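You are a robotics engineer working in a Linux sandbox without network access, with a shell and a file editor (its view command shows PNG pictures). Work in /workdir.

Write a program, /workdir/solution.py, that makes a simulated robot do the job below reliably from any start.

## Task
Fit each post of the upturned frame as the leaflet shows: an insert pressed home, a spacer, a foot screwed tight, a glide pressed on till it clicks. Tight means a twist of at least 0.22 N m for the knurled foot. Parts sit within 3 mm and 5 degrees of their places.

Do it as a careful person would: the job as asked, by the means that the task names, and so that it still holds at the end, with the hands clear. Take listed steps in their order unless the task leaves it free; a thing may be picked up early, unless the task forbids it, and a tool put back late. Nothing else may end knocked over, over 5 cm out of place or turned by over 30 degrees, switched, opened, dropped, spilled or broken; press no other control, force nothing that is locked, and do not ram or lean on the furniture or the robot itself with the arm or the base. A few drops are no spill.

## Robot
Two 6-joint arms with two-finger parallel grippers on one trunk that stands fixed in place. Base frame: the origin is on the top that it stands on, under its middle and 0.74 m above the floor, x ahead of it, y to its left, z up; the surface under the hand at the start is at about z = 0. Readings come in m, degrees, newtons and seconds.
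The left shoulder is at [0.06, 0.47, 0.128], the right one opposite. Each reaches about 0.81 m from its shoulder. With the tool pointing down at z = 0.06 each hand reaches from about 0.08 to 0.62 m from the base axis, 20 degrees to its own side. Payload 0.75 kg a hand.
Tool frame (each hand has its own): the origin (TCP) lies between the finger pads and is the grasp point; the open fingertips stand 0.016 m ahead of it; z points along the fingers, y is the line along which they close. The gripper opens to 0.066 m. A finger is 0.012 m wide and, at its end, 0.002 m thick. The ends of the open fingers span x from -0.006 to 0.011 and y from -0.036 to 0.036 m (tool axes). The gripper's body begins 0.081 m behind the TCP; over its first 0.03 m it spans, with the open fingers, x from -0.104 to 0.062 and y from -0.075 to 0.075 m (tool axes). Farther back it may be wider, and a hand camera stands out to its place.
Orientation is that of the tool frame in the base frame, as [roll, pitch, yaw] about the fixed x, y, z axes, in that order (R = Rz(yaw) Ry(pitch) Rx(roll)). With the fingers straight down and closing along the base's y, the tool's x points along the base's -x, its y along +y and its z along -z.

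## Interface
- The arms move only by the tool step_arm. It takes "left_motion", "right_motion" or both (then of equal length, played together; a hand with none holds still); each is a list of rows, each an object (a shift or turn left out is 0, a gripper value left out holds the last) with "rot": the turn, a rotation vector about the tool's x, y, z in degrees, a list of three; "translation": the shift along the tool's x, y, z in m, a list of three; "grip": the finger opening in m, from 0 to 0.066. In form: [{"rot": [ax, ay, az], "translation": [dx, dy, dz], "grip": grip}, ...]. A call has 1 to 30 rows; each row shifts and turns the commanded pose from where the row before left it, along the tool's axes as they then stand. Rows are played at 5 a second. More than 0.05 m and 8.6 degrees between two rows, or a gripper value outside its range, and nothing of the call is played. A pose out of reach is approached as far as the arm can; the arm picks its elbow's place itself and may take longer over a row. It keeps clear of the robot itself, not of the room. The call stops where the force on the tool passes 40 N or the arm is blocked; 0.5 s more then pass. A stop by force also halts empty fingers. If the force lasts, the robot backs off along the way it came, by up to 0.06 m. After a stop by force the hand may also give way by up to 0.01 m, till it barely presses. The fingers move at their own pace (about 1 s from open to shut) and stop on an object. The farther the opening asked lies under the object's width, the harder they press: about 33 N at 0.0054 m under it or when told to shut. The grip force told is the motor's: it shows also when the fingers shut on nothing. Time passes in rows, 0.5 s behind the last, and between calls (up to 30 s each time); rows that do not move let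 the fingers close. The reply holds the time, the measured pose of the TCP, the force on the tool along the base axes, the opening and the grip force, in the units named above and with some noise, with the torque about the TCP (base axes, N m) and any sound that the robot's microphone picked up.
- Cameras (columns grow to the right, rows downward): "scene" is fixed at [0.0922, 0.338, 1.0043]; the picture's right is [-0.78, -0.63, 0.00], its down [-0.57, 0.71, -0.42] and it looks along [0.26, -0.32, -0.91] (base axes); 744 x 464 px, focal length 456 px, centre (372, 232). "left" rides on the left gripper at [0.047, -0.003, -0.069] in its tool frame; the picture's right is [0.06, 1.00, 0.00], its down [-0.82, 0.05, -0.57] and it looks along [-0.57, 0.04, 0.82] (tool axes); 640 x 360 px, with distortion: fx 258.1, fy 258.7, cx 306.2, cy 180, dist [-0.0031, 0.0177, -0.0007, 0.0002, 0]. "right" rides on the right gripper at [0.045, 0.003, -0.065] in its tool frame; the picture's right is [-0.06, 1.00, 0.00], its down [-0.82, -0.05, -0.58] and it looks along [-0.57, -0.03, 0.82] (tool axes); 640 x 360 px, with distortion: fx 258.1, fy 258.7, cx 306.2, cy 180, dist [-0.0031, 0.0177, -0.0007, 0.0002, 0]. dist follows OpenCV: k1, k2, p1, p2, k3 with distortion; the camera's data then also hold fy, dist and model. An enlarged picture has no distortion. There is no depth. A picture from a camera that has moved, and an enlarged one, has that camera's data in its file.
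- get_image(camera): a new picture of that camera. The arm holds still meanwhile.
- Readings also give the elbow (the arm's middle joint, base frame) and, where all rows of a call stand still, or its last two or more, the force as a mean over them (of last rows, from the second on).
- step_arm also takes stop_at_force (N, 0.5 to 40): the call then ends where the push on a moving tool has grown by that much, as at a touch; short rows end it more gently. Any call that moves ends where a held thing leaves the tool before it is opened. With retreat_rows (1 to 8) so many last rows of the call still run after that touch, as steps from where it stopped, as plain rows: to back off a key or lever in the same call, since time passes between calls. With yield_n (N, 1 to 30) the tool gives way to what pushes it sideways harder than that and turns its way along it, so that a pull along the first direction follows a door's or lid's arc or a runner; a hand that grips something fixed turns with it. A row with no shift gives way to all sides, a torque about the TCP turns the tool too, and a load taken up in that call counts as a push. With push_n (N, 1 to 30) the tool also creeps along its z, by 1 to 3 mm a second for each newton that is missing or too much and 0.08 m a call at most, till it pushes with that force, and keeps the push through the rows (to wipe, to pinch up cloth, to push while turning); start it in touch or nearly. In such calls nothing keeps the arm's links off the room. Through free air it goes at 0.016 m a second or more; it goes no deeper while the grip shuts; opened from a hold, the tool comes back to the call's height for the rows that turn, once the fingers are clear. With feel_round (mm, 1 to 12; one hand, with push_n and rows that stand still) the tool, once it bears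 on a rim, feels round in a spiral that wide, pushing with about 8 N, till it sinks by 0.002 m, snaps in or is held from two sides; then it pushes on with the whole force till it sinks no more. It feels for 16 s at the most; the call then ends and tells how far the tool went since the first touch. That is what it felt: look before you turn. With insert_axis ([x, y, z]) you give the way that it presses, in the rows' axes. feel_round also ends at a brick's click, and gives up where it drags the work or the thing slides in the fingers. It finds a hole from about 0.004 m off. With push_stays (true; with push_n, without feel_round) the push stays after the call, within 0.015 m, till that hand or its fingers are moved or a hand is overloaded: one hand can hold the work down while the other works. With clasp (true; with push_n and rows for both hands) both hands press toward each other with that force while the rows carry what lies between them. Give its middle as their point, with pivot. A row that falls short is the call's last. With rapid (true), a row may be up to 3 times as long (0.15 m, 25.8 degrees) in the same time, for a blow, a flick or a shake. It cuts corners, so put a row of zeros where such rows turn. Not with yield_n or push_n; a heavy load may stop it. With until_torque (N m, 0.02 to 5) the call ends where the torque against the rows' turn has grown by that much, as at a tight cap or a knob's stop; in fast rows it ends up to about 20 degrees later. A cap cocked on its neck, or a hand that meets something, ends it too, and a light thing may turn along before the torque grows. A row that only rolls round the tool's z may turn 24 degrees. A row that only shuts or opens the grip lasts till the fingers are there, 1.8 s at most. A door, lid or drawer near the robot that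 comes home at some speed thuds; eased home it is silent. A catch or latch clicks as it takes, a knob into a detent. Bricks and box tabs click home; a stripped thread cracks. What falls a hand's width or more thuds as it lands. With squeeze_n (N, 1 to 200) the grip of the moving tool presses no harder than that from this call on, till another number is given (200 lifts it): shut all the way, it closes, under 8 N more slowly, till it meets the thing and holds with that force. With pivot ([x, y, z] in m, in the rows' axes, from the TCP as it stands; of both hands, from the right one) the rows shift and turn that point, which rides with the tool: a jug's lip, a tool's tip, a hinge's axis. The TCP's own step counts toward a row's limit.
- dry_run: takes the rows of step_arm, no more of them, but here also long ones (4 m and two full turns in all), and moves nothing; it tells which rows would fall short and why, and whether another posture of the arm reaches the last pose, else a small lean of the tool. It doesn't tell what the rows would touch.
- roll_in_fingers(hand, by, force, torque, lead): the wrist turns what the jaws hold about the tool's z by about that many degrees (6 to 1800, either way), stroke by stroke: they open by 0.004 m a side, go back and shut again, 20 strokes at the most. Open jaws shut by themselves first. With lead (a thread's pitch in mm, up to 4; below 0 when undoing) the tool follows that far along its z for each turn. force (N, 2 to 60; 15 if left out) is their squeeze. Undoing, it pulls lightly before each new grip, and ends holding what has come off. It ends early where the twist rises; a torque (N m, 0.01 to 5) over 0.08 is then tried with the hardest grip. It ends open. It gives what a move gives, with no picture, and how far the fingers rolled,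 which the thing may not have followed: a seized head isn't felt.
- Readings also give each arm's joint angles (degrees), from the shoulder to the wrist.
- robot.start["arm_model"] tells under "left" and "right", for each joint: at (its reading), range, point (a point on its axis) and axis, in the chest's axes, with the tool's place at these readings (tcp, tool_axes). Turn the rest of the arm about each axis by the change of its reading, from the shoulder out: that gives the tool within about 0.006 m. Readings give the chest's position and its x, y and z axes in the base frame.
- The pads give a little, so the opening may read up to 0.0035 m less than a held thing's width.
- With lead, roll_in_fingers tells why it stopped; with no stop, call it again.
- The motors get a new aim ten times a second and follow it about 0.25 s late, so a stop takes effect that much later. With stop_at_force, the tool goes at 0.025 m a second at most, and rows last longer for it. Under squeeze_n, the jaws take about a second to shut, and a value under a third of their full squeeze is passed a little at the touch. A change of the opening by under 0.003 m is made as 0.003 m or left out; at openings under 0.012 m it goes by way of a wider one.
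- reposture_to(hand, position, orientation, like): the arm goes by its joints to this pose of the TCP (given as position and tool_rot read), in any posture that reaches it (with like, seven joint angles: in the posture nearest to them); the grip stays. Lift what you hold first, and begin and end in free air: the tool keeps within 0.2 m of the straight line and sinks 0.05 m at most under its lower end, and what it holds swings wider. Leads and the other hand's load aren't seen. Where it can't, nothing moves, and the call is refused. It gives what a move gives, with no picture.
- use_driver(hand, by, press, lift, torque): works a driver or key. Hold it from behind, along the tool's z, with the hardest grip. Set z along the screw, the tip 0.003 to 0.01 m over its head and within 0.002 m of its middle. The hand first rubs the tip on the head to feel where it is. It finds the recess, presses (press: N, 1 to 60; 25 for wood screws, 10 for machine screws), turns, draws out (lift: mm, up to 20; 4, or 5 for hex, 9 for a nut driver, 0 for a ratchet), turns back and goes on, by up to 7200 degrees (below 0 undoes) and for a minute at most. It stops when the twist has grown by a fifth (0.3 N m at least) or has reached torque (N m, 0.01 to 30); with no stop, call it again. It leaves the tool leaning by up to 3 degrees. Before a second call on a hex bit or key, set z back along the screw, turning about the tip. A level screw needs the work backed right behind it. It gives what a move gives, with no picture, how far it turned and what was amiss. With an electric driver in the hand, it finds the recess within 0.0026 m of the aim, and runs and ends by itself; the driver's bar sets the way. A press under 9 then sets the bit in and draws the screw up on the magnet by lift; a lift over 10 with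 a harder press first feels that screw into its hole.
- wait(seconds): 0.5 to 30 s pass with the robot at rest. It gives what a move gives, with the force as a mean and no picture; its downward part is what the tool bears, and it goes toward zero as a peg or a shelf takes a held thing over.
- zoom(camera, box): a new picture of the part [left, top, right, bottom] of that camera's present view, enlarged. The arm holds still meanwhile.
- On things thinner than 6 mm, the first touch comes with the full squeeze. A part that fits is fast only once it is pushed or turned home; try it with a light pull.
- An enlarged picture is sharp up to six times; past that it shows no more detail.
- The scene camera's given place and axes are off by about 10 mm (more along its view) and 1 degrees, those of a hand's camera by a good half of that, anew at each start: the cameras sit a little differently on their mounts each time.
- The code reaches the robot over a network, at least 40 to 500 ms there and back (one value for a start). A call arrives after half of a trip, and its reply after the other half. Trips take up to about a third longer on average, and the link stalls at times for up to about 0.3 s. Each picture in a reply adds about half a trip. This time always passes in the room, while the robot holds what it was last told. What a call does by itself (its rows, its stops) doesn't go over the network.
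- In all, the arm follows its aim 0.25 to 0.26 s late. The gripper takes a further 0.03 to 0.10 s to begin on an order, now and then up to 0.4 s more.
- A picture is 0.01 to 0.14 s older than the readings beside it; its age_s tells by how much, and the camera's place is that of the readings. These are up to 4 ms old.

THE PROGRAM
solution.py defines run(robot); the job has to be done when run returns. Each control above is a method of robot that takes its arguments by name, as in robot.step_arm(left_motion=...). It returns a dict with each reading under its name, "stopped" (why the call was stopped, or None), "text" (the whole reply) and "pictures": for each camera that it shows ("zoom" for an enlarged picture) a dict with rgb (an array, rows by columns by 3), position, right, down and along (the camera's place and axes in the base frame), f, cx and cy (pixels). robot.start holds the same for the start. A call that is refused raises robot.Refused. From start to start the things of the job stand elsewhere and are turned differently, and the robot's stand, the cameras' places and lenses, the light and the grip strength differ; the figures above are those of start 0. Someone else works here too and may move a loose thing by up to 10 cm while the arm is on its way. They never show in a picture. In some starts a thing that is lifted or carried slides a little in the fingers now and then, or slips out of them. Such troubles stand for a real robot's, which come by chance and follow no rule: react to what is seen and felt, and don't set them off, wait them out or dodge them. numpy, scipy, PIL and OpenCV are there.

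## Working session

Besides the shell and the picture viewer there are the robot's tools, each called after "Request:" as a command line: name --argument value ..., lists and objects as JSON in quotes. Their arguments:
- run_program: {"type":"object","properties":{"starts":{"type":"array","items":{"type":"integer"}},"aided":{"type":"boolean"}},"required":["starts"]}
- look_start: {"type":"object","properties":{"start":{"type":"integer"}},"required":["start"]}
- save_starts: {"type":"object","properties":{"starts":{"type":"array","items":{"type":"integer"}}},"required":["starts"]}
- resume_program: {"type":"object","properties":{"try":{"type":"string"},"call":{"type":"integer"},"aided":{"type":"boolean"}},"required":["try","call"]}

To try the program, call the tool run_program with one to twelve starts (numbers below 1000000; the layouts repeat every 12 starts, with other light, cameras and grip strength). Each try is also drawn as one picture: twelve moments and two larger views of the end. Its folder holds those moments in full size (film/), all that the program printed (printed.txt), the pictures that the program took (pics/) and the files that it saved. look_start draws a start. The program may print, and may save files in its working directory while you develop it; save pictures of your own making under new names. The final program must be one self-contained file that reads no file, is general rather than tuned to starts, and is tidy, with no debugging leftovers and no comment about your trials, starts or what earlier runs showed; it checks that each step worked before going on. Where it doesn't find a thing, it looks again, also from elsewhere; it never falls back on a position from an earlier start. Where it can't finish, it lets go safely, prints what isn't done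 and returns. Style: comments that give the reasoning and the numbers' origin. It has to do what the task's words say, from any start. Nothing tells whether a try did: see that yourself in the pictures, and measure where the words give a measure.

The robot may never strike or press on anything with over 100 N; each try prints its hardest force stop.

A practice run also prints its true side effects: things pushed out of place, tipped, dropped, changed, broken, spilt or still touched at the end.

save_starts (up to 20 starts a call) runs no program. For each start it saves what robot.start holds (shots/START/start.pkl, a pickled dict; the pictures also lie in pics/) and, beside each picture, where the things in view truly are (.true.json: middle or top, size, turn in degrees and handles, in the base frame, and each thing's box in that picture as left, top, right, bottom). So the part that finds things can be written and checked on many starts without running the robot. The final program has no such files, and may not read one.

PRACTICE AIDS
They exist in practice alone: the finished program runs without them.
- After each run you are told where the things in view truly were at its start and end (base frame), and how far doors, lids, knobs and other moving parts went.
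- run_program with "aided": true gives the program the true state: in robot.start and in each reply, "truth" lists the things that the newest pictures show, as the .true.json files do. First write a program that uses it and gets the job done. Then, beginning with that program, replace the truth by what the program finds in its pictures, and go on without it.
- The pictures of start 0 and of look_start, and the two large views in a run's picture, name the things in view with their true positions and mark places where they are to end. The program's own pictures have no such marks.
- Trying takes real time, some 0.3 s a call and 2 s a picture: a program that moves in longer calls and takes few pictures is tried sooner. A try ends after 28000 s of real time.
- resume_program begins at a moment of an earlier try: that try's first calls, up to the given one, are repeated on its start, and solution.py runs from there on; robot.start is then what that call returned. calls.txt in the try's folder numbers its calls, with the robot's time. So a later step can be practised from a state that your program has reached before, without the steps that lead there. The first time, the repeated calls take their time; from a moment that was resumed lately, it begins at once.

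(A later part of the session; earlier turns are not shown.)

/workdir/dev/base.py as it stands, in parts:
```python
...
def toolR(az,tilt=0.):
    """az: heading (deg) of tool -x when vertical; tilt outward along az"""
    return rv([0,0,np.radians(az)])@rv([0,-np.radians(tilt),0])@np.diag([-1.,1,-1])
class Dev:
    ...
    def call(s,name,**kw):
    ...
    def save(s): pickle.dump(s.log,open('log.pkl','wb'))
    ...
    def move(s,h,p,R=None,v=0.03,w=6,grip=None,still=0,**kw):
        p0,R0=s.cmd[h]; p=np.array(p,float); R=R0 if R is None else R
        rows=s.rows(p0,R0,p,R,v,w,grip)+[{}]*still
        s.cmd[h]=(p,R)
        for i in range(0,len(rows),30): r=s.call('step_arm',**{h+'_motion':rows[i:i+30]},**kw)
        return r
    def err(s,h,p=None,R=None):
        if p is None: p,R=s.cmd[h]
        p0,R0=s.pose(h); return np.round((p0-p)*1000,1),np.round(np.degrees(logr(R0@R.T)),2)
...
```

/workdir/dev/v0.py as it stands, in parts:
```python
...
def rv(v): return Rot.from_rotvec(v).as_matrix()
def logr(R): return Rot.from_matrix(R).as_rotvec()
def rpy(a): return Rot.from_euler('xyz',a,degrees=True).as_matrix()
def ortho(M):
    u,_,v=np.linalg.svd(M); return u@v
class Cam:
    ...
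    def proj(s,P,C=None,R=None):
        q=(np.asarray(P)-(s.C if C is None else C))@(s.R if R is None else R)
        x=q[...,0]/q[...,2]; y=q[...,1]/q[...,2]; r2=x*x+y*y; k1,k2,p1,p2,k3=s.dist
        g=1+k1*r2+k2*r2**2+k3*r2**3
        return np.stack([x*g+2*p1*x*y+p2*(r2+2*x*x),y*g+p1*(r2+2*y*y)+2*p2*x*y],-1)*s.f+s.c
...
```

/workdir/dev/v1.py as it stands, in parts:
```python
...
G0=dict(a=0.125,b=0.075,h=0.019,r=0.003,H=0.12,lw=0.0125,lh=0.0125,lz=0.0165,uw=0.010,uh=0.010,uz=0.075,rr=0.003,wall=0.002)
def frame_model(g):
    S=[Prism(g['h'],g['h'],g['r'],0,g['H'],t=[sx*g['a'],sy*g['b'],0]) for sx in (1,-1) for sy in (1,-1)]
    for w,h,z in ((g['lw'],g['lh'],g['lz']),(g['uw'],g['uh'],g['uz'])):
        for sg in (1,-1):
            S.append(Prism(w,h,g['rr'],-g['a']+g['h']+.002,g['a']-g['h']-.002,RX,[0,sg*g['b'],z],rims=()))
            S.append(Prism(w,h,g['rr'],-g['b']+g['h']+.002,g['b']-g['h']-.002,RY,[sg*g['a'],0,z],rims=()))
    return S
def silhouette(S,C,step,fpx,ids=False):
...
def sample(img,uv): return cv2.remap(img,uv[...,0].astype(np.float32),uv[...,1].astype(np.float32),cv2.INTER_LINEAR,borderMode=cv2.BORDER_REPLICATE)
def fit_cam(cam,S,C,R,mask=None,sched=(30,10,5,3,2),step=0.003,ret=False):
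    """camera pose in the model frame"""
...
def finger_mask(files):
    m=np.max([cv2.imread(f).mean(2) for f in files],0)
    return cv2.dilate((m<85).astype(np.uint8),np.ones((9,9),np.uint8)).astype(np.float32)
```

```bash
cd /workdir/dev; cat >> v1.py <<'E'
G1=dict(G0); G1.update(h=0.019,r=0.004,lw=0.0125,lh=0.015,lz=0.0153,uw=0.0098,uh=0.0108,uz=0.080,rr=0.006)
E
cat > t4.py <<'E'
from v1 import *
S=frame_model(G1); out={}
for run,yaw,t in (('004_start4',-89,[.312,.229,0]),('004_start16',-89,[.312,.229,0]),('004_start6',-90,[.323,.223,0])):
    Rf=rv([0,0,np.radians(yaw)]); tf=np.array(t)
    fs=sorted(glob.glob(f'/workdir/runs/{run}/pics/*left.png'))[1:]; m=finger_mask(fs)
    L=pickle.load(open(f'/workdir/runs/{run}/log.pkl','rb')); rd=[r for n,k,r in L if n=='wait']
    D=[]
    for f,r in zip(fs,rd):
        c=Cam(f); c.c=c.c-0.5; C,R,*q=fit_cam(c,S,(c.C-tf)@Rf,Rf.T@c.R,m,sched=(36,12,5,3,2,2)); C=Rf@C+tf; R=Rf@R
        D.append(dict(C=C,R=R,C0=c.C,R0=c.R,q=r['left_joint angles'],p=np.array(r['left_position']),Rt=rpy(r['left_tool_rot']),ql=q,F=r['left_mean force'],T=r['left_torque']))
    out[run]=(D,L[0][2]['arm_model']['left'],L[0][2]['chest position'])
pickle.dump(out,open('cams.pkl','wb'))
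for run in list(out)[:2]:
  for d in out[run][0][:13]:
    Rt=d['Rt']; dR=d['R']@d['R0'].T; tcp=d['C']+dR@(d['p']-d['C0'])
    print(np.round(d['ql'][:2],2),'tcp err',np.round((tcp-d['p'])*1000,1),'rot base',np.round(np.degrees(logr(dR)),1),'rot tool',np.round(np.degrees(Rt.T@logr(dR)),1),np.round(d['q'])[[0,1,3,4,5,6]])
E
time python3 t4.py
```

```text
[0.59 0.22] tcp err [-1.6 10.   1.8] rot base [-0.6  3.2 -2. ] rot tool [1.4 1.9 3.1] [ 43.  19.  74.  -5. 112.   3.]
[0.88 0.24] tcp err [-3.2 11.3 -6. ] rot base [ 2.6  2.4 -1.3] rot tool [-2.5  1.5  2.4] [ 85.  -6.  96. -21.  95. 102.]
[0.86 0.19] tcp err [-0.5  9.8 -3.1] rot base [ 0.3  2.4 -2.1] rot tool [1.9 1.4 2.1] [ 46. -12. 106.  -2.  86. -11.]
[0.83 0.2 ] tcp err [-0.7 13.2 -2.1] rot base [ 1.2  2.7 -2.3] rot tool [0.9 2.4 2.7] [ 65. -16.  95.  -9. 105.  20.]
[0.77 0.22] tcp err [ 5.   1.6 -2.2] rot base [-1.8  0.4 -3. ] rot tool [ 1.1 -1.9  2.8] [ -5.   5.  68.  21. 110. -99.]
[0.87 0.18] tcp err [-5.3 10.  -2.1] rot base [ 1.3  2.5 -2.7] rot tool [-1.6  2.3  2.6] [68. -2. 81. -0. 99. 78.]
[0.67 0.25] tcp err [ 6.   9.6 -2.3] rot base [ 1.2  2.8 -1.3] rot tool [ 2.1 -0.6  2.5] [ 64.  -5.  96. -25.  99. -57.]
[0.78 0.18] tcp err [-6.3  4.7  1.1] rot base [-0.5  2.7 -2.7] rot tool [-1.2  2.6  2.5] [40. -4. 94. 13. 97. 62.]
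[0.69 0.28] tcp err [-5.   9.3  0.8] rot base [-0.3  2.7 -2.7] rot tool [-0.1  2.4  3. ] [ 45.  13.  67.   6. 114.  40.]
[0.68 0.25] tcp err [10.3  4.1 -3.2] rot base [-0.5  3.6 -2.7] rot tool [ 3.  -2.   2.7] [ 35. -13.  94.  -1. 100. -81.]
[0.8  0.23] tcp err [ 6.7 -1.  -0.4] rot base [-2.3  0.6 -2.7] rot tool [ 0.  -2.3  2.7] [  -3.   -3.   86.   18.  107. -127.]
[0.74 0.31] tcp err [ 3.1 10.4 -1.7] rot base [ 0.4  3.  -1.5] rot tool [2.1 0.  2.7] [ 54.  -4.  92. -23. 107. -43.]
[0.66 0.19] tcp err [-6.2  1.3  2.7] rot base [-1.5  1.9 -2.7] rot tool [-0.9  2.6  2.5] [25.  2. 92. 22. 98. 57.]
[0.59 0.17] tcp err [-3.6  4.5  2.9] rot base [-1.1  3.2 -1.1] rot tool [2.1 1.6 2.4] [ 43.  19.  75.  -5. 112.   3.]
[0.82 0.18] tcp err [-1.3  7.5 -2.7] rot base [ 1.9  1.8 -0.9] rot tool [-1.9  1.1  1.7] [ 85.  -6.  95. -21.  95. 102.]
[0.84 0.14] tcp err [-4.9  5.3 -0.1] rot base [-0.4  2.7 -1.3] rot tool [2.4 1.1 1.4] [ 46. -12. 106.  -2.  86. -11.]
[0.82 0.13] tcp err [-3.9  7.9 -0.2] rot base [ 0.5  2.8 -1.6] rot tool [1.5 2.1 2. ] [ 65. -16.  95.  -9. 105.  20.]
[0.77 0.16] tcp err [-1.5  2.5  1.4] rot base [-2.   1.2 -2.7] rot tool [ 1.7 -2.3  2.2] [ -4.   6.  68.  20. 110. -99.]
[0.8  0.17] tcp err [-3.1  6.4  0.4] rot base [ 0.6  2.  -2. ] rot tool [-0.9  1.9  1.9] [68. -2. 81. -0. 98. 78.]
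[0.73 0.19] tcp err [-1.6 10.4 -0.9] rot base [ 0.9  3.2 -0.5] rot tool [ 2.7 -0.9  1.8] [ 64.  -5.  96. -25.  99. -57.]
[0.77 0.14] tcp err [-3.1  1.5  2.7] rot base [-0.8  2.1 -1.9] rot tool [-0.5  2.2  1.9] [40. -3. 94. 12. 97. 62.]
[0.66 0.19] tcp err [-3.5  4.5  2.4] rot base [-0.9  2.4 -2. ] rot tool [0.6 2.1 2.4] [ 45.  13.  67.   6. 114.  40.]
[0.65 0.25] tcp err [3.7 5.2 0.2] rot base [-0.5  4.3 -2.1] rot tool [ 3.7 -2.3  2.2] [ 35. -13.  93.  -1. 100. -80.]
[0.89 0.19] tcp err [0.5 2.5 2.5] rot base [-2.1  1.4 -2.4] rot tool [ 0.6 -2.7  2.1] [  -2.   -3.   85.   18.  107. -126.]
[0.77 0.21] tcp err [-3.4  8.6 -0.4] rot base [ 0.   3.4 -0.7] rot tool [ 2.8 -0.3  2.1] [ 54.  -4.  92. -23. 107. -43.]
[0.66 0.15] tcp err [-1.4 -0.4  4.4] rot base [-1.6  1.6 -1.9] rot tool [-0.2  2.3  1.8] [25.  2. 93. 22. 97. 56.]
real	0m26.323s
user	0m27.899s
sys	0m1.761s
```

```bash
cd /workdir/dev; cat > t5.py <<'E'
from v1 import *
out=pickle.load(open('cams.pkl','rb'))
def chain(am,chest,q):
    R=np.eye(3); t=np.zeros(3); ax=[];pt=[]
    for i in (0,1,3,4,5,6):
        a=np.array(am['axis'][i]); a/=np.linalg.norm(a); p=np.array(am['point'][i])
        ax.append(R@a); pt.append(R@p+t+chest)
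        Ri=rv(a*np.radians(q[i]-am['at'][i])); t=R@(p-Ri@p)+t; R=R@Ri
    return np.array(ax),np.array(pt),R@np.array(am['tcp'])+t+chest,R@ortho(np.array(am['tool_axes']).T)
if __name__=='__main__':
  for run,(D,am,chest) in out.items():
    chest=np.array(chest); A=[];B=[]; fk=[]
    D=[d for d in D if d['ql'][0]>0.55]
    for d in D:
        ax,pt,tcp,Rt=chain(am,chest,d['q']); fk.append(np.r_[(tcp-d['p'])*1000,np.degrees(logr(Rt@d['Rt'].T))])
        dR=d['R']@d['R0'].T; w=logr(dR); v=d['C']-d['C0']
        tw=lambda a,p:np.r_[np.cross(a,d['C0']-p),a]
        cols={}
        # gravity torque proxies
        coms=[(pt[1]+pt[2])/2,(pt[2]+pt[4])/2,pt[4]+0.09*Rt[:,2]-0.01*Rt[:,0]]; ms=[0.8,0.9,0.9]
        for j in range(6):
            cols[f'o{j}']=tw(ax[j],pt[j])
            tq=sum(m*np.cross(c-pt[j],[0,0,-9.8])@ax[j] for k,(m,c) in enumerate(zip(ms,coms)) if (k==0 and j<=1) or (k==1 and j<=2) or k==2)
            if j in (1,2,3,4): cols[f'g{j}']=tw(ax[j],pt[j])*tq
        for k in range(3):
            cols[f'ct{k}']=np.r_[Rt[:,k],0,0,0]; cols[f'cr{k}']=np.r_[0,0,0,Rt[:,k]]
            cols[f'wt{k}']=np.r_[np.eye(3)[k],0,0,0]; cols[f'wr{k}']=tw(np.eye(3)[k],np.array([0.06,0.47,0]))
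        A.append(cols); B.append(np.r_[v,w])
    print(run,len(D),'fk vs reading',np.abs(fk).max(0).round(2))
    W=np.tile([1000,1000,1000,57.3*4,57.3*4,57.3*4],len(D)); b=np.concatenate(B)*W
    allk=list(A[0])
    for name,ks in (('off+cam',[k for k in allk if k[0] in 'oc']),('+world',[k for k in allk if k[0] in 'ocw']),('+grav',[k for k in allk if k[0] in 'ocg']),('all',allk)):
        M=np.vstack([np.array([c[k] for k in ks]).T for c in A])*W[:,None]
        pr=np.array([1/(0.005 if k[1]=='t' else 0.005 if k[:2]=='wr' else 0.01 if k[:2]=='cr' else 0.03) for k in ks])
        x=np.linalg.solve(M.T@M+np.diag(pr**2),M.T@b); r=((b-M@x)).reshape(-1,6)/[1,1,1,4,4,4]
        print('  ',name,r.std(0).round(2),' '.join(f"{k}={v*(1000 if k[1]=='t' else 57.3):.1f}" for k,v in zip(ks,x)))
E
python3 t5.py
```

```text
004_start4 25 fk vs reading [0.61 0.56 0.68 0.1  0.11 0.12]
   off+cam [2.25 2.05 1.34 0.23 0.49 0.1 ] o0=-1.1 o1=0.6 o2=-0.9 o3=1.7 o4=2.0 o5=-3.1 ct0=4.7 cr0=-0.3 ct1=6.1 cr1=-0.0 ct2=3.9 cr2=0.1
   +world [1.91 0.74 0.81 0.12 0.41 0.07] o0=-0.0 o1=-0.0 o2=-0.0 o3=1.8 o4=1.7 o5=-2.1 ct0=4.8 cr0=-0.3 wt0=6.8 wr0=0.0 ct1=3.9 cr1=0.0 wt1=3.6 wr1=0.2 ct2=2.2 cr2=0.2 wt2=-0.1 wr2=0.0
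   +grav [2.24 2.06 1.   0.3  0.45 0.1 ] o0=-1.1 o1=0.9 g1=-0.1 o2=-2.4 g2=0.4 o3=1.7 g3=-0.5 o4=2.0 g4=0.2 o5=-3.1 ct0=4.7 cr0=-0.3 ct1=6.0 cr1=-0.0 ct2=3.6 cr2=0.2
   all [1.9  0.74 0.64 0.13 0.38 0.09] o0=-0.1 o1=0.3 g1=-0.1 o2=-0.4 g2=0.0 o3=1.8 g3=-0.8 o4=1.7 g4=-0.1 o5=-2.1 ct0=4.9 cr0=-0.3 wt0=5.0 wr0=0.3 ct1=3.8 cr1=-0.1 wt1=5.1 wr1=0.5 ct2=1.0 cr2=0.2 wt2=-0.6 wr2=0.0
004_start16 25 fk vs reading [0.57 0.42 0.72 0.13 0.1  0.1 ]
   off+cam [2.02 1.66 0.81 0.21 0.37 0.09] o0=-1.1 o1=0.5 o2=-0.7 o3=1.7 o4=2.1 o5=-2.3 ct0=3.2 cr0=0.3 ct1=1.6 cr1=-0.4 ct2=1.5 cr2=0.4
   +world [1.55 0.45 0.48 0.07 0.29 0.07] o0=-0.1 o1=0.1 o2=-0.3 o3=1.8 o4=1.9 o5=-1.5 ct0=3.0 cr0=0.3 wt0=5.6 wr0=0.0 ct1=-0.8 cr1=-0.4 wt1=4.7 wr1=0.2 ct2=0.7 cr2=0.2 wt2=0.5 wr2=0.0
   +grav [1.98 1.69 0.64 0.25 0.33 0.09] o0=-1.1 o1=0.8 g1=-0.1 o2=-1.3 g2=0.2 o3=1.7 g3=-0.2 o4=2.1 g4=0.3 o5=-2.3 ct0=3.2 cr0=0.3 ct1=1.6 cr1=-0.4 ct2=1.4 cr2=0.4
   all [1.53 0.49 0.37 0.08 0.27 0.07] o0=-0.1 o1=0.4 g1=-0.1 o2=-0.4 g2=0.0 o3=1.8 g3=-0.4 o4=1.8 g4=0.0 o5=-1.5 ct0=3.0 cr0=0.3 wt0=4.6 wr0=0.2 ct1=-0.8 cr1=-0.4 wt1=5.6 wr1=0.3 ct2=0.1 cr2=0.2 wt2=0.2 wr2=0.0
004_start6 24 fk vs reading [0.61 0.36 0.83 0.09 0.13 0.07]
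   off+cam [1.68 1.15 1.01 0.16 0.3  0.14] o0=0.7 o1=0.8 o2=-1.1 o3=-2.2 o4=1.1 o5=2.0 ct0=-5.5 cr0=0.1 ct1=7.6 cr1=-0.0 ct2=2.1 cr2=-0.3
   +world [1.48 0.88 0.75 0.15 0.3  0.11] o0=0.6 o1=0.1 o2=-0.1 o3=-2.2 o4=0.7 o5=1.9 ct0=-4.4 cr0=0.1 wt0=1.5 wr0=0.2 ct1=7.6 cr1=-0.1 wt1=-1.9 wr1=0.2 ct2=0.2 cr2=-0.3 wt2=0.2 wr2=-0.0
   +grav [1.69 1.12 0.72 0.17 0.29 0.15] o0=0.7 o1=0.9 g1=-0.0 o2=-3.4 g2=0.6 o3=-2.2 g3=-0.2 o4=1.0 g4=-0.2 o5=2.0 ct0=-5.5 cr0=0.1 ct1=7.5 cr1=-0.0 ct2=2.1 cr2=-0.3
   all [1.48 0.86 0.64 0.15 0.28 0.11] o0=0.6 o1=0.3 g1=-0.0 o2=-1.3 g2=0.3 o3=-2.2 g3=-0.4 o4=0.6 g4=-0.2 o5=1.9 ct0=-4.4 cr0=0.1 wt0=0.5 wr0=0.3 ct1=7.6 cr1=-0.2 wt1=-1.2 wr1=0.3 ct2=0.0 cr2=-0.3 wt2=0.3 wr2=-0.0
```

```bash
cd /workdir/dev; cat > t6.py <<'E'
from t5 import *
S=frame_model(G1)
for run,yaw,t in (('004_start4',-89,[.312,.229,0]),('004_start16',-89,[.312,.229,0]),('004_start6',-90,[.323,.223,0])):
    D,am,chest=out[run]; chest=np.array(chest)
    Rf=rv([0,0,np.radians(yaw)]); tf=np.array(t)
    fs=sorted(glob.glob(f'/workdir/runs/{run}/pics/*left.png'))[1:]; m=finger_mask(fs)
    A=[];B=[];Hs=[];info=[]
    for f,d in zip(fs,D):
        if d['ql'][0]<0.55: continue
        c=Cam(f); c.c=c.c-0.5
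        C,R=(d['C']-tf)@Rf,Rf.T@d['R']
        C,R=d['C'],d['R']
        P,N=silhouette(S,(C-tf)@Rf,0.003,258); P=P@Rf.T+tf; N=N@Rf.T; k=((P-C)@R[:,2])>0.02; P,N=P[k],N[k]
        uv=c.proj(P,C,R); k=(uv[:,0]>3)&(uv[:,0]<636)&(uv[:,1]>3)&(uv[:,1]<356)&(sample(m,uv[None])[0]<.5); P,N,uv=P[k],N[k],uv[k]
        n=c.proj(P+N*1e-4,C,R)-uv; n/=np.linalg.norm(n,axis=1,keepdims=True)
        J=np.stack([((c.proj(P,C+x[:3],rv(x[3:])@R)-uv)*n).sum(1)/1e-5 for x in np.eye(6)*1e-5],1)
        Hs.append(np.linalg.cholesky(J.T@J/len(J)).T)
        ax,pt,tcp,Rt=chain(am,chest,d['q']); dR=d['R']@d['R0'].T; w=logr(dR); v=d['C']-d['C0']
        tw=lambda a,p:np.r_[np.cross(a,d['C0']-p),a]; cols={}; tqs=[]
        coms=[(pt[1]+pt[2])/2,(pt[2]+pt[4])/2,pt[4]+0.09*Rt[:,2]-0.01*Rt[:,0]]; ms=[0.8,0.9,0.9]
        for j in range(6):
            cols[f'o{j}']=tw(ax[j],pt[j])
            tq=sum(m_*np.cross(c_-pt[j],[0,0,-9.8])@ax[j] for k,(m_,c_) in enumerate(zip(ms,coms)) if (k==0 and j<=1) or (k==1 and j<=2) or k==2); tqs.append(tq)
            if j in (1,2,3,4): cols[f'g{j}']=tw(ax[j],pt[j])*tq
            if j in (3,4): cols[f's{j}']=tw(ax[j],pt[j])*np.tanh(tq/0.03)
        for k in range(3):
            cols[f'ct{k}']=np.r_[Rt[:,k],0,0,0]; cols[f'cr{k}']=np.r_[0,0,0,Rt[:,k]]
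            cols[f'wt{k}']=np.r_[np.eye(3)[k],0,0,0]; cols[f'wr{k}']=tw(np.eye(3)[k],np.array([0.06,0.47,0]))
        A.append(cols); B.append(np.r_[v,w]); info.append((np.round(tqs[3:5],2),np.round(d['q'])[[0,1,3,4,5,6]]))
    allk=list(A[0]); print(run)
    for name,ks in (('o c',[k for k in allk if k[0] in 'oc']),('o c g',[k for k in allk if k[0] in 'ocg']),('o c w',[k for k in allk if k[0] in 'ocw']),('o c w g',[k for k in allk if k[0] in 'ocwg']),('all',allk)):
        M=np.vstack([H@np.array([c[k] for k in ks]).T for c,H in zip(A,Hs)]); b=np.concatenate([H@x for H,x in zip(Hs,B)])
        pr=np.array([1/(0.005 if k[1]=='t' else 0.005 if k[:2]=='wr' else 0.01 if k[:2]=='cr' else 0.03) for k in ks])*0.15
        x=np.linalg.solve(M.T@M+np.diag(pr**2),M.T@b); r=np.linalg.norm((b-M@x).reshape(-1,6),axis=1)
        print('  ',name,'px rms med/max',np.median(r).round(2),r.max().round(2),' '.join(f"{k}={v*(1000 if k[1]=='t' else 57.3):.1f}" for k,v in zip(ks,x)))
E
python3 t6.py
```

```text
004_start4
   o c px rms med/max 0.81 1.71 o0=-1.2 o1=0.2 o2=-0.5 o3=1.8 o4=1.8 o5=-3.9 ct0=3.9 cr0=-0.4 ct1=4.5 cr1=0.1 ct2=4.4 cr2=-0.5
   o c g px rms med/max 0.6 1.46 o0=-1.2 o1=1.0 g1=-0.1 o2=1.1 g2=-0.4 o3=1.8 g3=-0.8 o4=1.8 g4=0.8 o5=-3.3 ct0=4.4 cr0=-0.5 ct1=4.3 cr1=0.1 ct2=2.8 cr2=0.0
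   o c w px rms med/max 0.23 1.01 o0=-0.1 o1=-0.0 o2=0.0 o3=1.8 o4=1.9 o5=-2.2 ct0=5.0 cr0=-0.3 wt0=7.7 wr0=-0.0 ct1=3.9 cr1=0.0 wt1=2.7 wr1=0.0 ct2=2.0 cr2=0.2 wt2=-1.3 wr2=0.0
   o c w g px rms med/max 0.25 1.01 o0=-0.1 o1=0.1 g1=-0.0 o2=0.2 g2=-0.1 o3=1.8 g3=-0.2 o4=1.9 g4=0.2 o5=-2.3 ct0=5.0 cr0=-0.3 wt0=6.8 wr0=0.1 ct1=3.9 cr1=-0.0 wt1=3.2 wr1=0.1 ct2=2.1 cr2=0.2 wt2=-1.0 wr2=0.0
   all px rms med/max 0.24 1.01 o0=-0.1 o1=0.1 g1=-0.0 o2=0.1 g2=-0.1 o3=1.8 g3=-0.1 s3=-0.0 o4=1.9 g4=0.2 s4=-0.0 o5=-2.2 ct0=5.0 cr0=-0.3 wt0=6.9 wr0=0.1 ct1=3.8 cr1=-0.0 wt1=3.4 wr1=0.1 ct2=2.2 cr2=0.2 wt2=-0.8 wr2=0.0
004_start16
   o c px rms med/max 0.59 1.39 o0=-1.3 o1=0.3 o2=-0.4 o3=1.8 o4=1.9 o5=-2.2 ct0=2.7 cr0=0.2 ct1=0.2 cr1=-0.3 ct2=0.7 cr2=0.5
   o c g px rms med/max 0.55 1.34 o0=-1.3 o1=0.6 g1=-0.0 o2=0.3 g2=-0.2 o3=1.8 g3=-0.4 o4=1.9 g4=0.5 o5=-2.1 ct0=2.7 cr0=0.1 ct1=0.0 cr1=-0.3 ct2=0.2 cr2=0.6
   o c w px rms med/max 0.14 0.68 o0=-0.1 o1=0.1 o2=-0.1 o3=1.8 o4=1.9 o5=-1.5 ct0=2.9 cr0=0.3 wt0=6.4 wr0=-0.1 ct1=-0.9 cr1=-0.3 wt1=4.1 wr1=0.1 ct2=0.1 cr2=0.2 wt2=-0.6 wr2=0.0
   o c w g px rms med/max 0.15 0.63 o0=-0.1 o1=0.1 g1=-0.0 o2=0.2 g2=-0.1 o3=1.8 g3=-0.2 o4=1.9 g4=-0.0 o5=-1.5 ct0=3.0 cr0=0.3 wt0=5.9 wr0=-0.0 ct1=-0.9 cr1=-0.4 wt1=4.4 wr1=0.2 ct2=-0.4 cr2=0.2 wt2=-1.0 wr2=0.0
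   all px rms med/max 0.17 0.61 o0=-0.1 o1=0.1 g1=-0.0 o2=0.2 g2=-0.1 o3=1.8 g3=-0.2 s3=-0.0 o4=1.9 g4=-0.0 s4=0.0 o5=-1.5 ct0=3.1 cr0=0.3 wt0=6.0 wr0=-0.0 ct1=-1.0 cr1=-0.4 wt1=4.5 wr1=0.2 ct2=-0.4 cr2=0.2 wt2=-1.0 wr2=0.0
004_start6
   o c px rms med/max 0.5 0.96 o0=0.7 o1=0.4 o2=-0.6 o3=-2.2 o4=0.7 o5=1.9 ct0=-5.1 cr0=0.1 ct1=7.6 cr1=-0.1 ct2=2.5 cr2=-0.2
   o c g px rms med/max 0.31 0.6 o0=0.7 o1=0.8 g1=-0.0 o2=-1.8 g2=0.3 o3=-2.2 g3=-0.5 o4=0.8 g4=0.0 o5=1.9 ct0=-5.3 cr0=0.1 ct1=7.3 cr1=-0.0 ct2=1.4 cr2=-0.3
   o c w px rms med/max 0.22 0.59 o0=0.8 o1=0.1 o2=-0.1 o3=-2.2 o4=0.7 o5=2.0 ct0=-4.2 cr0=0.1 wt0=2.7 wr0=0.1 ct1=6.9 cr1=-0.1 wt1=-1.5 wr1=0.1 ct2=0.5 cr2=-0.3 wt2=-0.1 wr2=-0.0
   o c w g px rms med/max 0.19 0.54 o0=0.7 o1=0.1 g1=0.0 o2=-1.0 g2=0.2 o3=-2.2 g3=0.0 o4=0.8 g4=0.1 o5=2.0 ct0=-4.5 cr0=0.1 wt0=2.3 wr0=0.2 ct1=6.9 cr1=-0.1 wt1=-1.3 wr1=0.1 ct2=1.3 cr2=-0.3 wt2=0.6 wr2=-0.0
   all px rms med/max 0.19 0.54 o0=0.7 o1=0.1 g1=0.0 o2=-1.0 g2=0.2 o3=-2.2 g3=0.0 s3=0.0 o4=0.8 g4=-0.0 s4=0.0 o5=2.0 ct0=-4.5 cr0=0.1 wt0=2.3 wr0=0.2 ct1=7.0 cr1=-0.1 wt1=-1.4 wr1=0.1 ct2=1.3 cr2=-0.3 wt2=0.5 wr2=-0.0
```

```bash
cd /workdir
mkdir -p dev/src; cat > dev/kin.py <<'E'
def pose(R=np.eye(3),p=(0,0,0)):
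    T=np.eye(4); T[:3,:3]=R; T[:3,3]=p; return T
def Rz(a): c,s=np.cos(a),np.sin(a); return np.array([[c,-s,0],[s,c,0],[0,0,1.]])
def Ry(a): c,s=np.cos(a),np.sin(a); return np.array([[c,0,s],[0,1,0],[-s,0,c]])
class Kin:
    def __init__(s,start,h):
        m=start['arm_model'][h]; P=np.array(m['point']); s.S=P[1]+start['chest position']
        s.L=[np.linalg.norm(P[3]-P[1]),np.linalg.norm(P[5]-P[3]),np.linalg.norm(np.array(m['tcp'])-P[5])]
    def fk(s,q):
        R=Rz(q[0])@Ry(q[1]); p=s.S+R[:,2]*s.L[0]; R=R@Ry(q[2]); p=p+R[:,2]*s.L[1]; R=R@Rz(q[3])@Ry(q[4])@Rz(q[5])
        return p+R[:,2]*s.L[2],R
    def ik(s,p,R):
        w=p-R[:,2]*s.L[2]-s.S; d=np.linalg.norm(w); a,b=s.L[:2]
        t3=np.arccos((d*d-a*a-b*b)/(2*a*b)); t1=np.arctan2(w[1],w[0]); t2=np.arccos(w[2]/d)-np.arctan2(b*np.sin(t3),a+b*np.cos(t3))
        M=(Rz(t1)@Ry(t2+t3)).T@R
        return np.array([t1,t2,t3,np.arctan2(M[1,2],M[0,2]),np.arccos(M[2,2]),np.arctan2(M[2,1],-M[2,0])])
E
cat > dev/e3.py <<'E'
def run(robot):
    d=Dev(robot); h='left'; K=Kin(robot.start,h); out=open('out.txt','w')
    def P(*a): print(*a,file=out)
    P(K.L)
    def path(qs):
        rows=[]
        for q in qs:
            p,R=K.fk(q); rows+=d.rows(*d.cmd[h],p,R,n=1); d.cmd[h]=(p,R)
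        d.call('step_arm',left_motion=rows)
    def qm(): return K.ik(*d.pose(h))
    def rep(tag,p,R):
        e,r=d.err(h,p,R); P(tag,'pos',e,'|%.1f|'%np.linalg.norm(e),'q-qt',np.round(np.degrees(qm()-K.ik(p,R)),2),'q-cmd',np.round(np.degrees(qm()-K.ik(*d.cmd[h])),2))
    A=np.radians([0.7,0.7,0.9,1.0,1.0,1.0])
    T=[((0.38,0.35,0.2),0,0),((0.24,0.1,0.2),-60,0),((0.42,0.02,0.2),-50,25),((0.3,0.55,0.1),60,0)]
    for mode in ('fast','slow','inv'):
        for p,az,t in T:
            p=np.array(p); R=toolR(az,t); qt=K.ik(p,R)
            d.move(h,d.cmd[h][0]*[1,1,0]+[0,0,0.23]); d.move(h,p*[1,1,0]+[0,0,0.23],R); d.move(h,p,R); rep(mode+' arrive',p,R)
            qc=qt.copy()
            for it in range(3 if mode!='inv' else 5):
                if mode=='fast':
                    if it: qc=qc+qt-qm()
                    path([qc+A*(1-k/14)*(-1)**k for k in range(14)]+[qc])
                elif mode=='slow':
                    if it: qc=qc+qt-qm()
                    path([qc+A*(1-(k//2)/12)*(-1)**(k//2) for k in range(24)]+[qc])
                else:
                    e=qt-qm(); qc=qc+e*(np.abs(e)>np.radians(0.05))*1.0; path([qc,qc])
                rep(mode+str(it),p,R)
    out.close(); d.save()
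E
cat dev/base.py dev/kin.py dev/e3.py > solution.py
```

```text
(no output)
```

Request:
run_program --starts '[6]'

```text
start 6: the program ran to its end; ended at 202 s after 80 calls; force stops 0; side effects: none; picture: runs/005_start6/film.png
truly, at the start (base frame, m): upturned stool frame middle [0.323, 0.223, 0.06], turned -90.0 degrees; brass spacer middle [0.233, 0.424, 0.006], turned 39.0 degrees; brass spacer middle [0.655, 0.456, 0.006], turned -130.0 degrees; brass spacer middle [0.471, 0.345, 0.006], turned 166.0 degrees; brass spacer middle [0.516, 0.522, 0.006], turned -102.0 degrees; push-in insert middle [0.395, 0.471, 0.015], turned -5.0 degrees; knurled foot middle [0.139, 0.156, 0.02], turned 176.0 degrees; rubber glide middle [0.429, -0.024, 0.006], turned 77.0 degrees; push-in insert middle [0.259, 0.551, 0.015], turned 47.0 degrees; knurled foot middle [0.14, 0.017, 0.02], turned -89.0 degrees; rubber glide middle [0.442, -0.132, 0.006], turned -96.0 degrees; push-in insert middle [0.45, 0.538, 0.015], turned -62.0 degrees; knurled foot middle [0.462, 0.155, 0.02], turned 167.0 degrees; rubber glide middle [0.48, 0.071, 0.006], turned -173.0 degrees; push-in insert middle [0.393, 0.602, 0.015], turned 10.0 degrees; knurled foot middle [0.338, 0.016, 0.02], turned 65.0 degrees
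truly, at the end (base frame, m): upturned stool frame middle [0.323, 0.223, 0.06], turned -90.0 degrees; brass spacer middle [0.233, 0.424, 0.006], turned 39.0 degrees; brass spacer middle [0.655, 0.456, 0.006], turned -130.0 degrees; brass spacer middle [0.471, 0.345, 0.006], turned 166.0 degrees; brass spacer middle [0.516, 0.522, 0.006], turned -102.0 degrees; push-in insert middle [0.395, 0.471, 0.015], turned -5.0 degrees; knurled foot middle [0.139, 0.156, 0.02], turned 176.0 degrees; rubber glide middle [0.429, -0.024, 0.006], turned 77.0 degrees; push-in insert middle [0.259, 0.551, 0.015], turned 47.0 degrees; knurled foot middle [0.14, 0.017, 0.02], turned -89.0 degrees; rubber glide middle [0.442, -0.132, 0.006], turned -96.0 degrees; push-in insert middle [0.45, 0.538, 0.015], turned -62.0 degrees; knurled foot middle [0.462, 0.155, 0.02], turned 167.0 degrees; rubber glide middle [0.48, 0.071, 0.006], turned -173.0 degrees; push-in insert middle [0.393, 0.602, 0.015], turned 10.0 degrees; knurled foot middle [0.338, 0.016, 0.02], turned 65.0 degrees
```

```bash
cd /workdir; cat runs/005*/out.txt | sed 's/  */ /g'
```

```text
[np.float64(0.3058523990424139), np.float64(0.29996458124251935), np.float64(0.19973367267438907)]
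fast arrive pos [ 1.7 1.4 -0.1] |2.2| q-qt [ 0.27 0.44 -0.48 0.08 0.4 0.26] q-cmd [ 0.27 0.44 -0.48 0.08 0.4 0.26]
fast0 pos [ 0.2 -0.3 -1.8] |1.8| q-qt [-0.06 0.38 -0.09 0.05 0.15 0.13] q-cmd [-0.06 0.38 -0.09 0.05 0.15 0.13]
fast1 pos [0.3 1. 0.4] |1.1| q-qt [ 0.13 -0.14 0.09 0.07 -0.13 -0.17] q-cmd [ 0.07 0.24 -0. 0.12 0.02 -0.04]
fast2 pos [0.4 0.4 1. ] |1.1| q-qt [ 0.02 -0.16 -0.01 0.11 -0.11 0.01] q-cmd [ 0.09 0.08 -0.01 0.23 -0.09 -0.03]
fast arrive pos [0. 0.9 3.1] |3.2| q-qt [-0.43 -0.06 -0.5 0.99 0.74 -0.56] q-cmd [-0.43 -0.06 -0.5 0.99 0.74 -0.56]
fast0 pos [ 1.2 2.3 -2.2] |3.4| q-qt [-0.17 0.25 0.09 0.95 0.43 -0.1 ] q-cmd [-0.17 0.25 0.09 0.95 0.43 -0.1 ]
fast1 pos [ 0.2 -1.4 -0.6] |1.5| q-qt [-0.06 0.2 -0.16 0.01 -0.14 -0.26] q-cmd [-0.23 0.45 -0.07 0.96 0.29 -0.37]
fast2 pos [ 0.3 -0.4 -2.7] |2.7| q-qt [ 0.06 0.19 0.26 -0.11 -0.35 0.17] q-cmd [-0.17 0.63 0.19 0.85 -0.06 -0.2 ]
fast arrive pos [ 0.4 -0.3 -12.4] |12.4| q-qt [-0.16 1.22 -0.06 0.52 0.35 0.2 ] q-cmd [-0.16 1.22 -0.06 0.52 0.35 0.2 ]
fast0 pos [ 0.9 0.8 -8.6] |8.7| q-qt [-0.14 0.96 -0.3 0.79 0.66 -0.24] q-cmd [-0.14 0.96 -0.3 0.79 0.66 -0.24]
fast1 pos [ 2.1 -0.1 -0.5] |2.2| q-qt [ 0.14 0.43 -0.64 0.04 0.31 0.12] q-cmd [ 0.01 1.39 -0.93 0.83 0.97 -0.12]
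fast2 pos [-0.7 0.6 0. ] |0.9| q-qt [-0.02 -0.23 0.37 0.01 -0.14 -0.02] q-cmd [-0.01 1.16 -0.56 0.84 0.82 -0.15]
fast arrive pos [ 2.9 -0.7 3.9] |4.9| q-qt [ 0.13 -0.43 -0.42 -0.69 0.04 0.23] q-cmd [ 0.13 -0.43 -0.42 -0.69 0.04 0.23]
fast0 pos [-0.3 -2. -1.6] |2.6| q-qt [ 0.01 0.38 -0.01 -0.59 0.23 0.28] q-cmd [ 0.01 0.38 -0.01 -0.59 0.23 0.28]
fast1 pos [0.7 0.4 1.8] |2.0| q-qt [ 0.11 -0.35 -0.06 -0.11 -0.09 0.07] q-cmd [ 0.13 0.03 -0.07 -0.7 0.15 0.34]
fast2 pos [ 0.6 0.4 -0.2] |0.7| q-qt [ 0.1 0.11 -0.06 -0.08 -0.11 0.24] q-cmd [ 0.23 0.14 -0.13 -0.79 0.03 0.58]
slow arrive pos [ 6.1 -1.3 5.3] |8.2| q-qt [ 0.1 0.73 -1.86 0.09 0.62 -0.3 ] q-cmd [ 0.1 0.73 -1.86 0.09 0.62 -0.3 ]
slow0 pos [ 1.1 -1.2 1.5] |2.2| q-qt [-0.08 0.36 -0.71 -0.07 0.53 0.12] q-cmd [-0.08 0.36 -0.71 -0.07 0.53 0.12]
slow1 pos [-0.3 2.5 -3.3] |4.2| q-qt [ 0.38 -0.15 0.8 -0. -0.66 0.08] q-cmd [ 0.29 0.22 0.1 -0.07 -0.13 0.2 ]
slow2 pos [ 0.4 -1.4 0.7] |1.6| q-qt [-0.39 -0.05 -0.08 0.33 -0.18 -0.32] q-cmd [-0.09 0.17 0.02 0.26 -0.3 -0.12]
slow arrive pos [2.7 3.9 2. ] |5.1| q-qt [ 0.24 -0.37 0.13 0.69 0.4 -0.28] q-cmd [ 0.24 -0.37 0.13 0.69 0.4 -0.28]
slow0 pos [ 1.8 0.3 -1.8] |2.6| q-qt [-0.18 0.37 -0.16 0.88 0.16 -0.32] q-cmd [-0.18 0.37 -0.16 0.88 0.16 -0.32]
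slow1 pos [-0.2 0.4 -1.4] |1.5| q-qt [ 0.01 0.06 0.18 -0.01 -0.05 0.21] q-cmd [-0.17 0.43 0.02 0.86 0.11 -0.11]
slow2 pos [-1.1 -0.6 -2.6] |2.9| q-qt [-0.11 0.31 0.08 -0.13 0.01 -0.21] q-cmd [-0.29 0.74 0.1 0.73 0.12 -0.32]
slow arrive pos [ 1.3 -4.7 -7.9] |9.3| q-qt [-0.38 2.22 -2.55 0.58 1.75 -0.18] q-cmd [-0.38 2.22 -2.55 0.58 1.75 -0.18]
slow0 pos [ 2.8 0.3 -8.6] |9.0| q-qt [ 0.07 1.03 -0.3 0.52 0.18 0.22] q-cmd [ 0.07 1.03 -0.3 0.52 0.18 0.22]
slow1 pos [-0.9 0.5 -2.4] |2.6| q-qt [-0.11 0.22 -0.08 0.23 0.46 -0.37] q-cmd [-0.05 1.25 -0.38 0.75 0.64 -0.15]
slow2 pos [0.6 0. 4.4] |4.4| q-qt [ 0.05 -0.41 0.04 -0. -0.32 0.05] q-cmd [ 0. 0.84 -0.34 0.75 0.32 -0.1 ]
slow arrive pos [ 1.7 -0.6 5.2] |5.5| q-qt [ 0.21 -0.47 -0.66 -0.66 0.74 0.4 ] q-cmd [ 0.21 -0.47 -0.66 -0.66 0.74 0.4 ]
slow0 pos [-0.5 -1.7 -1.9] |2.6| q-qt [ 0.21 0.21 0.21 -0.77 -0.09 0.46] q-cmd [ 0.21 0.21 0.21 -0.77 -0.09 0.46]
slow1 pos [ 1.6 -1.5 1.3] |2.5| q-qt [-0.53 -0.12 -0.17 0.14 -0.01 -0.3 ] q-cmd [-0.32 0.09 0.05 -0.63 -0.1 0.16]
slow2 pos [ 0.6 0.9 -1.5] |1.8| q-qt [ 0.26 0.31 0.02 -0.16 -0.33 0.03] q-cmd [-0.06 0.41 0.07 -0.79 -0.43 0.2 ]
inv arrive pos [0.3 2.1 5.2] |5.6| q-qt [ 0.31 -0.65 -0.25 0.06 0.18 -0.09] q-cmd [ 0.31 -0.65 -0.25 0.06 0.18 -0.09]
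inv0 pos [ 0.7 1.4 -2.2] |2.7| q-qt [ 0.23 0.16 0.24 0.06 -0.27 0.22] q-cmd [ 0.54 -0.49 -0.01 0.12 -0.09 0.13]
inv1 pos [-1.4 0.3 -2.7] |3.1| q-qt [-0.08 0.22 0.26 0.07 0.18 0.22] q-cmd [ 0.46 -0.27 0.25 0.19 0.09 0.34]
inv2 pos [-0.6 -0.6 -0.7] |1.1| q-qt [-0.16 0.24 -0.14 0.05 0.34 0.04] q-cmd [ 0.3 -0.03 0.11 0.24 0.43 0.38]
inv3 pos [ 1.2 -1.7 -0.6] |2.2| q-qt [-0.16 0.25 -0.17 -0.06 -0.21 0.05] q-cmd [ 0.14 0.22 -0.06 0.13 0.22 0.39]
inv4 pos [ 0.9 -1.6 -0.6] |1.9| q-qt [-0.16 0.19 -0.1 -0.06 -0.22 -0.06] q-cmd [-0.02 0.41 -0.16 0.07 0.01 0.29]
inv arrive pos [4.1 3. 0. ] |5.1| q-qt [ 0.27 0.08 -0.1 0.88 0.39 -0.16] q-cmd [ 0.27 0.08 -0.1 0.88 0.39 -0.16]
inv0 pos [ 0.3 -0.5 -1. ] |1.2| q-qt [-0.19 0.07 0.09 0.41 -0.23 -0.11] q-cmd [ 0.08 0.15 -0.01 1.28 0.15 -0.27]
inv1 pos [-1.6 -1.3 -1.4] |2.5| q-qt [-0.19 0.03 0.23 -0.19 -0.37 -0.08] q-cmd [-0.1 0.18 0.22 1.09 -0.22 -0.35]
inv2 pos [-2.2 0. -1.5] |2.7| q-qt [-0.17 0.09 0.17 -0.23 0.13 -0.06] q-cmd [-0.27 0.24 0.38 0.86 -0.09 -0.4 ]
inv3 pos [-1.7 0. -1.4] |2.2| q-qt [-0.1 0.13 0.09 -0.23 0.17 0.01] q-cmd [-0.37 0.37 0.47 0.63 0.08 -0.4 ]
inv4 pos [ 0. 0.1 -1. ] |1.0| q-qt [ 0.01 0.06 0.11 -0.01 -0.07 0.21] q-cmd [-0.36 0.43 0.58 0.63 0.01 -0.19]
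inv arrive pos [-0.2 -0.2 -5. ] |5.0| q-qt [-0.29 0.53 -0.11 0.81 0.3 -0.02] q-cmd [-0.29 0.53 -0.11 0.81 0.3 -0.02]
inv0 pos [-0.2 0.3 -6.2] |6.2| q-qt [-0.08 0.58 -0.01 0.24 0.34 0.02] q-cmd [-0.36 1.11 -0.12 1.05 0.64 0.02]
inv1 pos [ 0.6 -0.1 -4. ] |4.0| q-qt [ 0.08 0.47 -0.15 -0.11 0.18 0.02] q-cmd [-0.29 1.58 -0.26 0.94 0.82 0.02]
inv2 pos [ 0.8 -2.1 1.7] |2.8| q-qt [ 0.12 -0.02 -0.09 -0.59 -0.61 0.16] q-cmd [-0.17 1.56 -0.35 0.35 0.21 0.16]
inv3 pos [1.1 2.1 0. ] |2.4| q-qt [ 0.07 -0.23 0.38 0.45 -0.13 -0.19] q-cmd [-0.09 1.35 0.03 0.8 0.08 -0.03]
inv4 pos [0.2 2.6 0.5] |2.7| q-qt [ 0.05 -0.22 0.18 0.38 0.35 -0.27] q-cmd [-0.04 1.13 0.21 1.17 0.43 -0.31]
inv arrive pos [ 3. -0.2 3.4] |4.5| q-qt [ 0.16 -0.19 -0.54 -0.59 0.13 0.32] q-cmd [ 0.16 -0.19 -0.54 -0.59 0.13 0.32]
inv0 pos [ 0.9 0.2 -0.8] |1.2| q-qt [ 0.15 0.21 -0.03 -0.24 -0.24 0.16] q-cmd [ 0.31 0.02 -0.57 -0.84 -0.11 0.48]
inv1 pos [ 0.5 0. -0.9] |1.0| q-qt [ 0.08 0.18 0.02 -0.16 -0.19 0.05] q-cmd [ 0.39 0.21 -0.52 -0.99 -0.31 0.53]
inv2 pos [-1. -0.1 -1. ] |1.4| q-qt [ 0.09 0.15 0.08 -0.05 0.13 0.11] q-cmd [ 0.47 0.36 -0.46 -1.05 -0.17 0.6 ]
inv3 pos [-0.3 -0.8 -0.8] |1.2| q-qt [-0.39 0.15 0.03 0.33 0.09 -0.24] q-cmd [ 0.09 0.51 -0.44 -0.72 -0.09 0.36]
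inv4 pos [ 0.3 -0.9 -0.6] |1.1| q-qt [-0.22 0.15 -0.02 0.01 0. -0.13] q-cmd [-0.13 0.66 -0.48 -0.71 -0.08 0.23]
```

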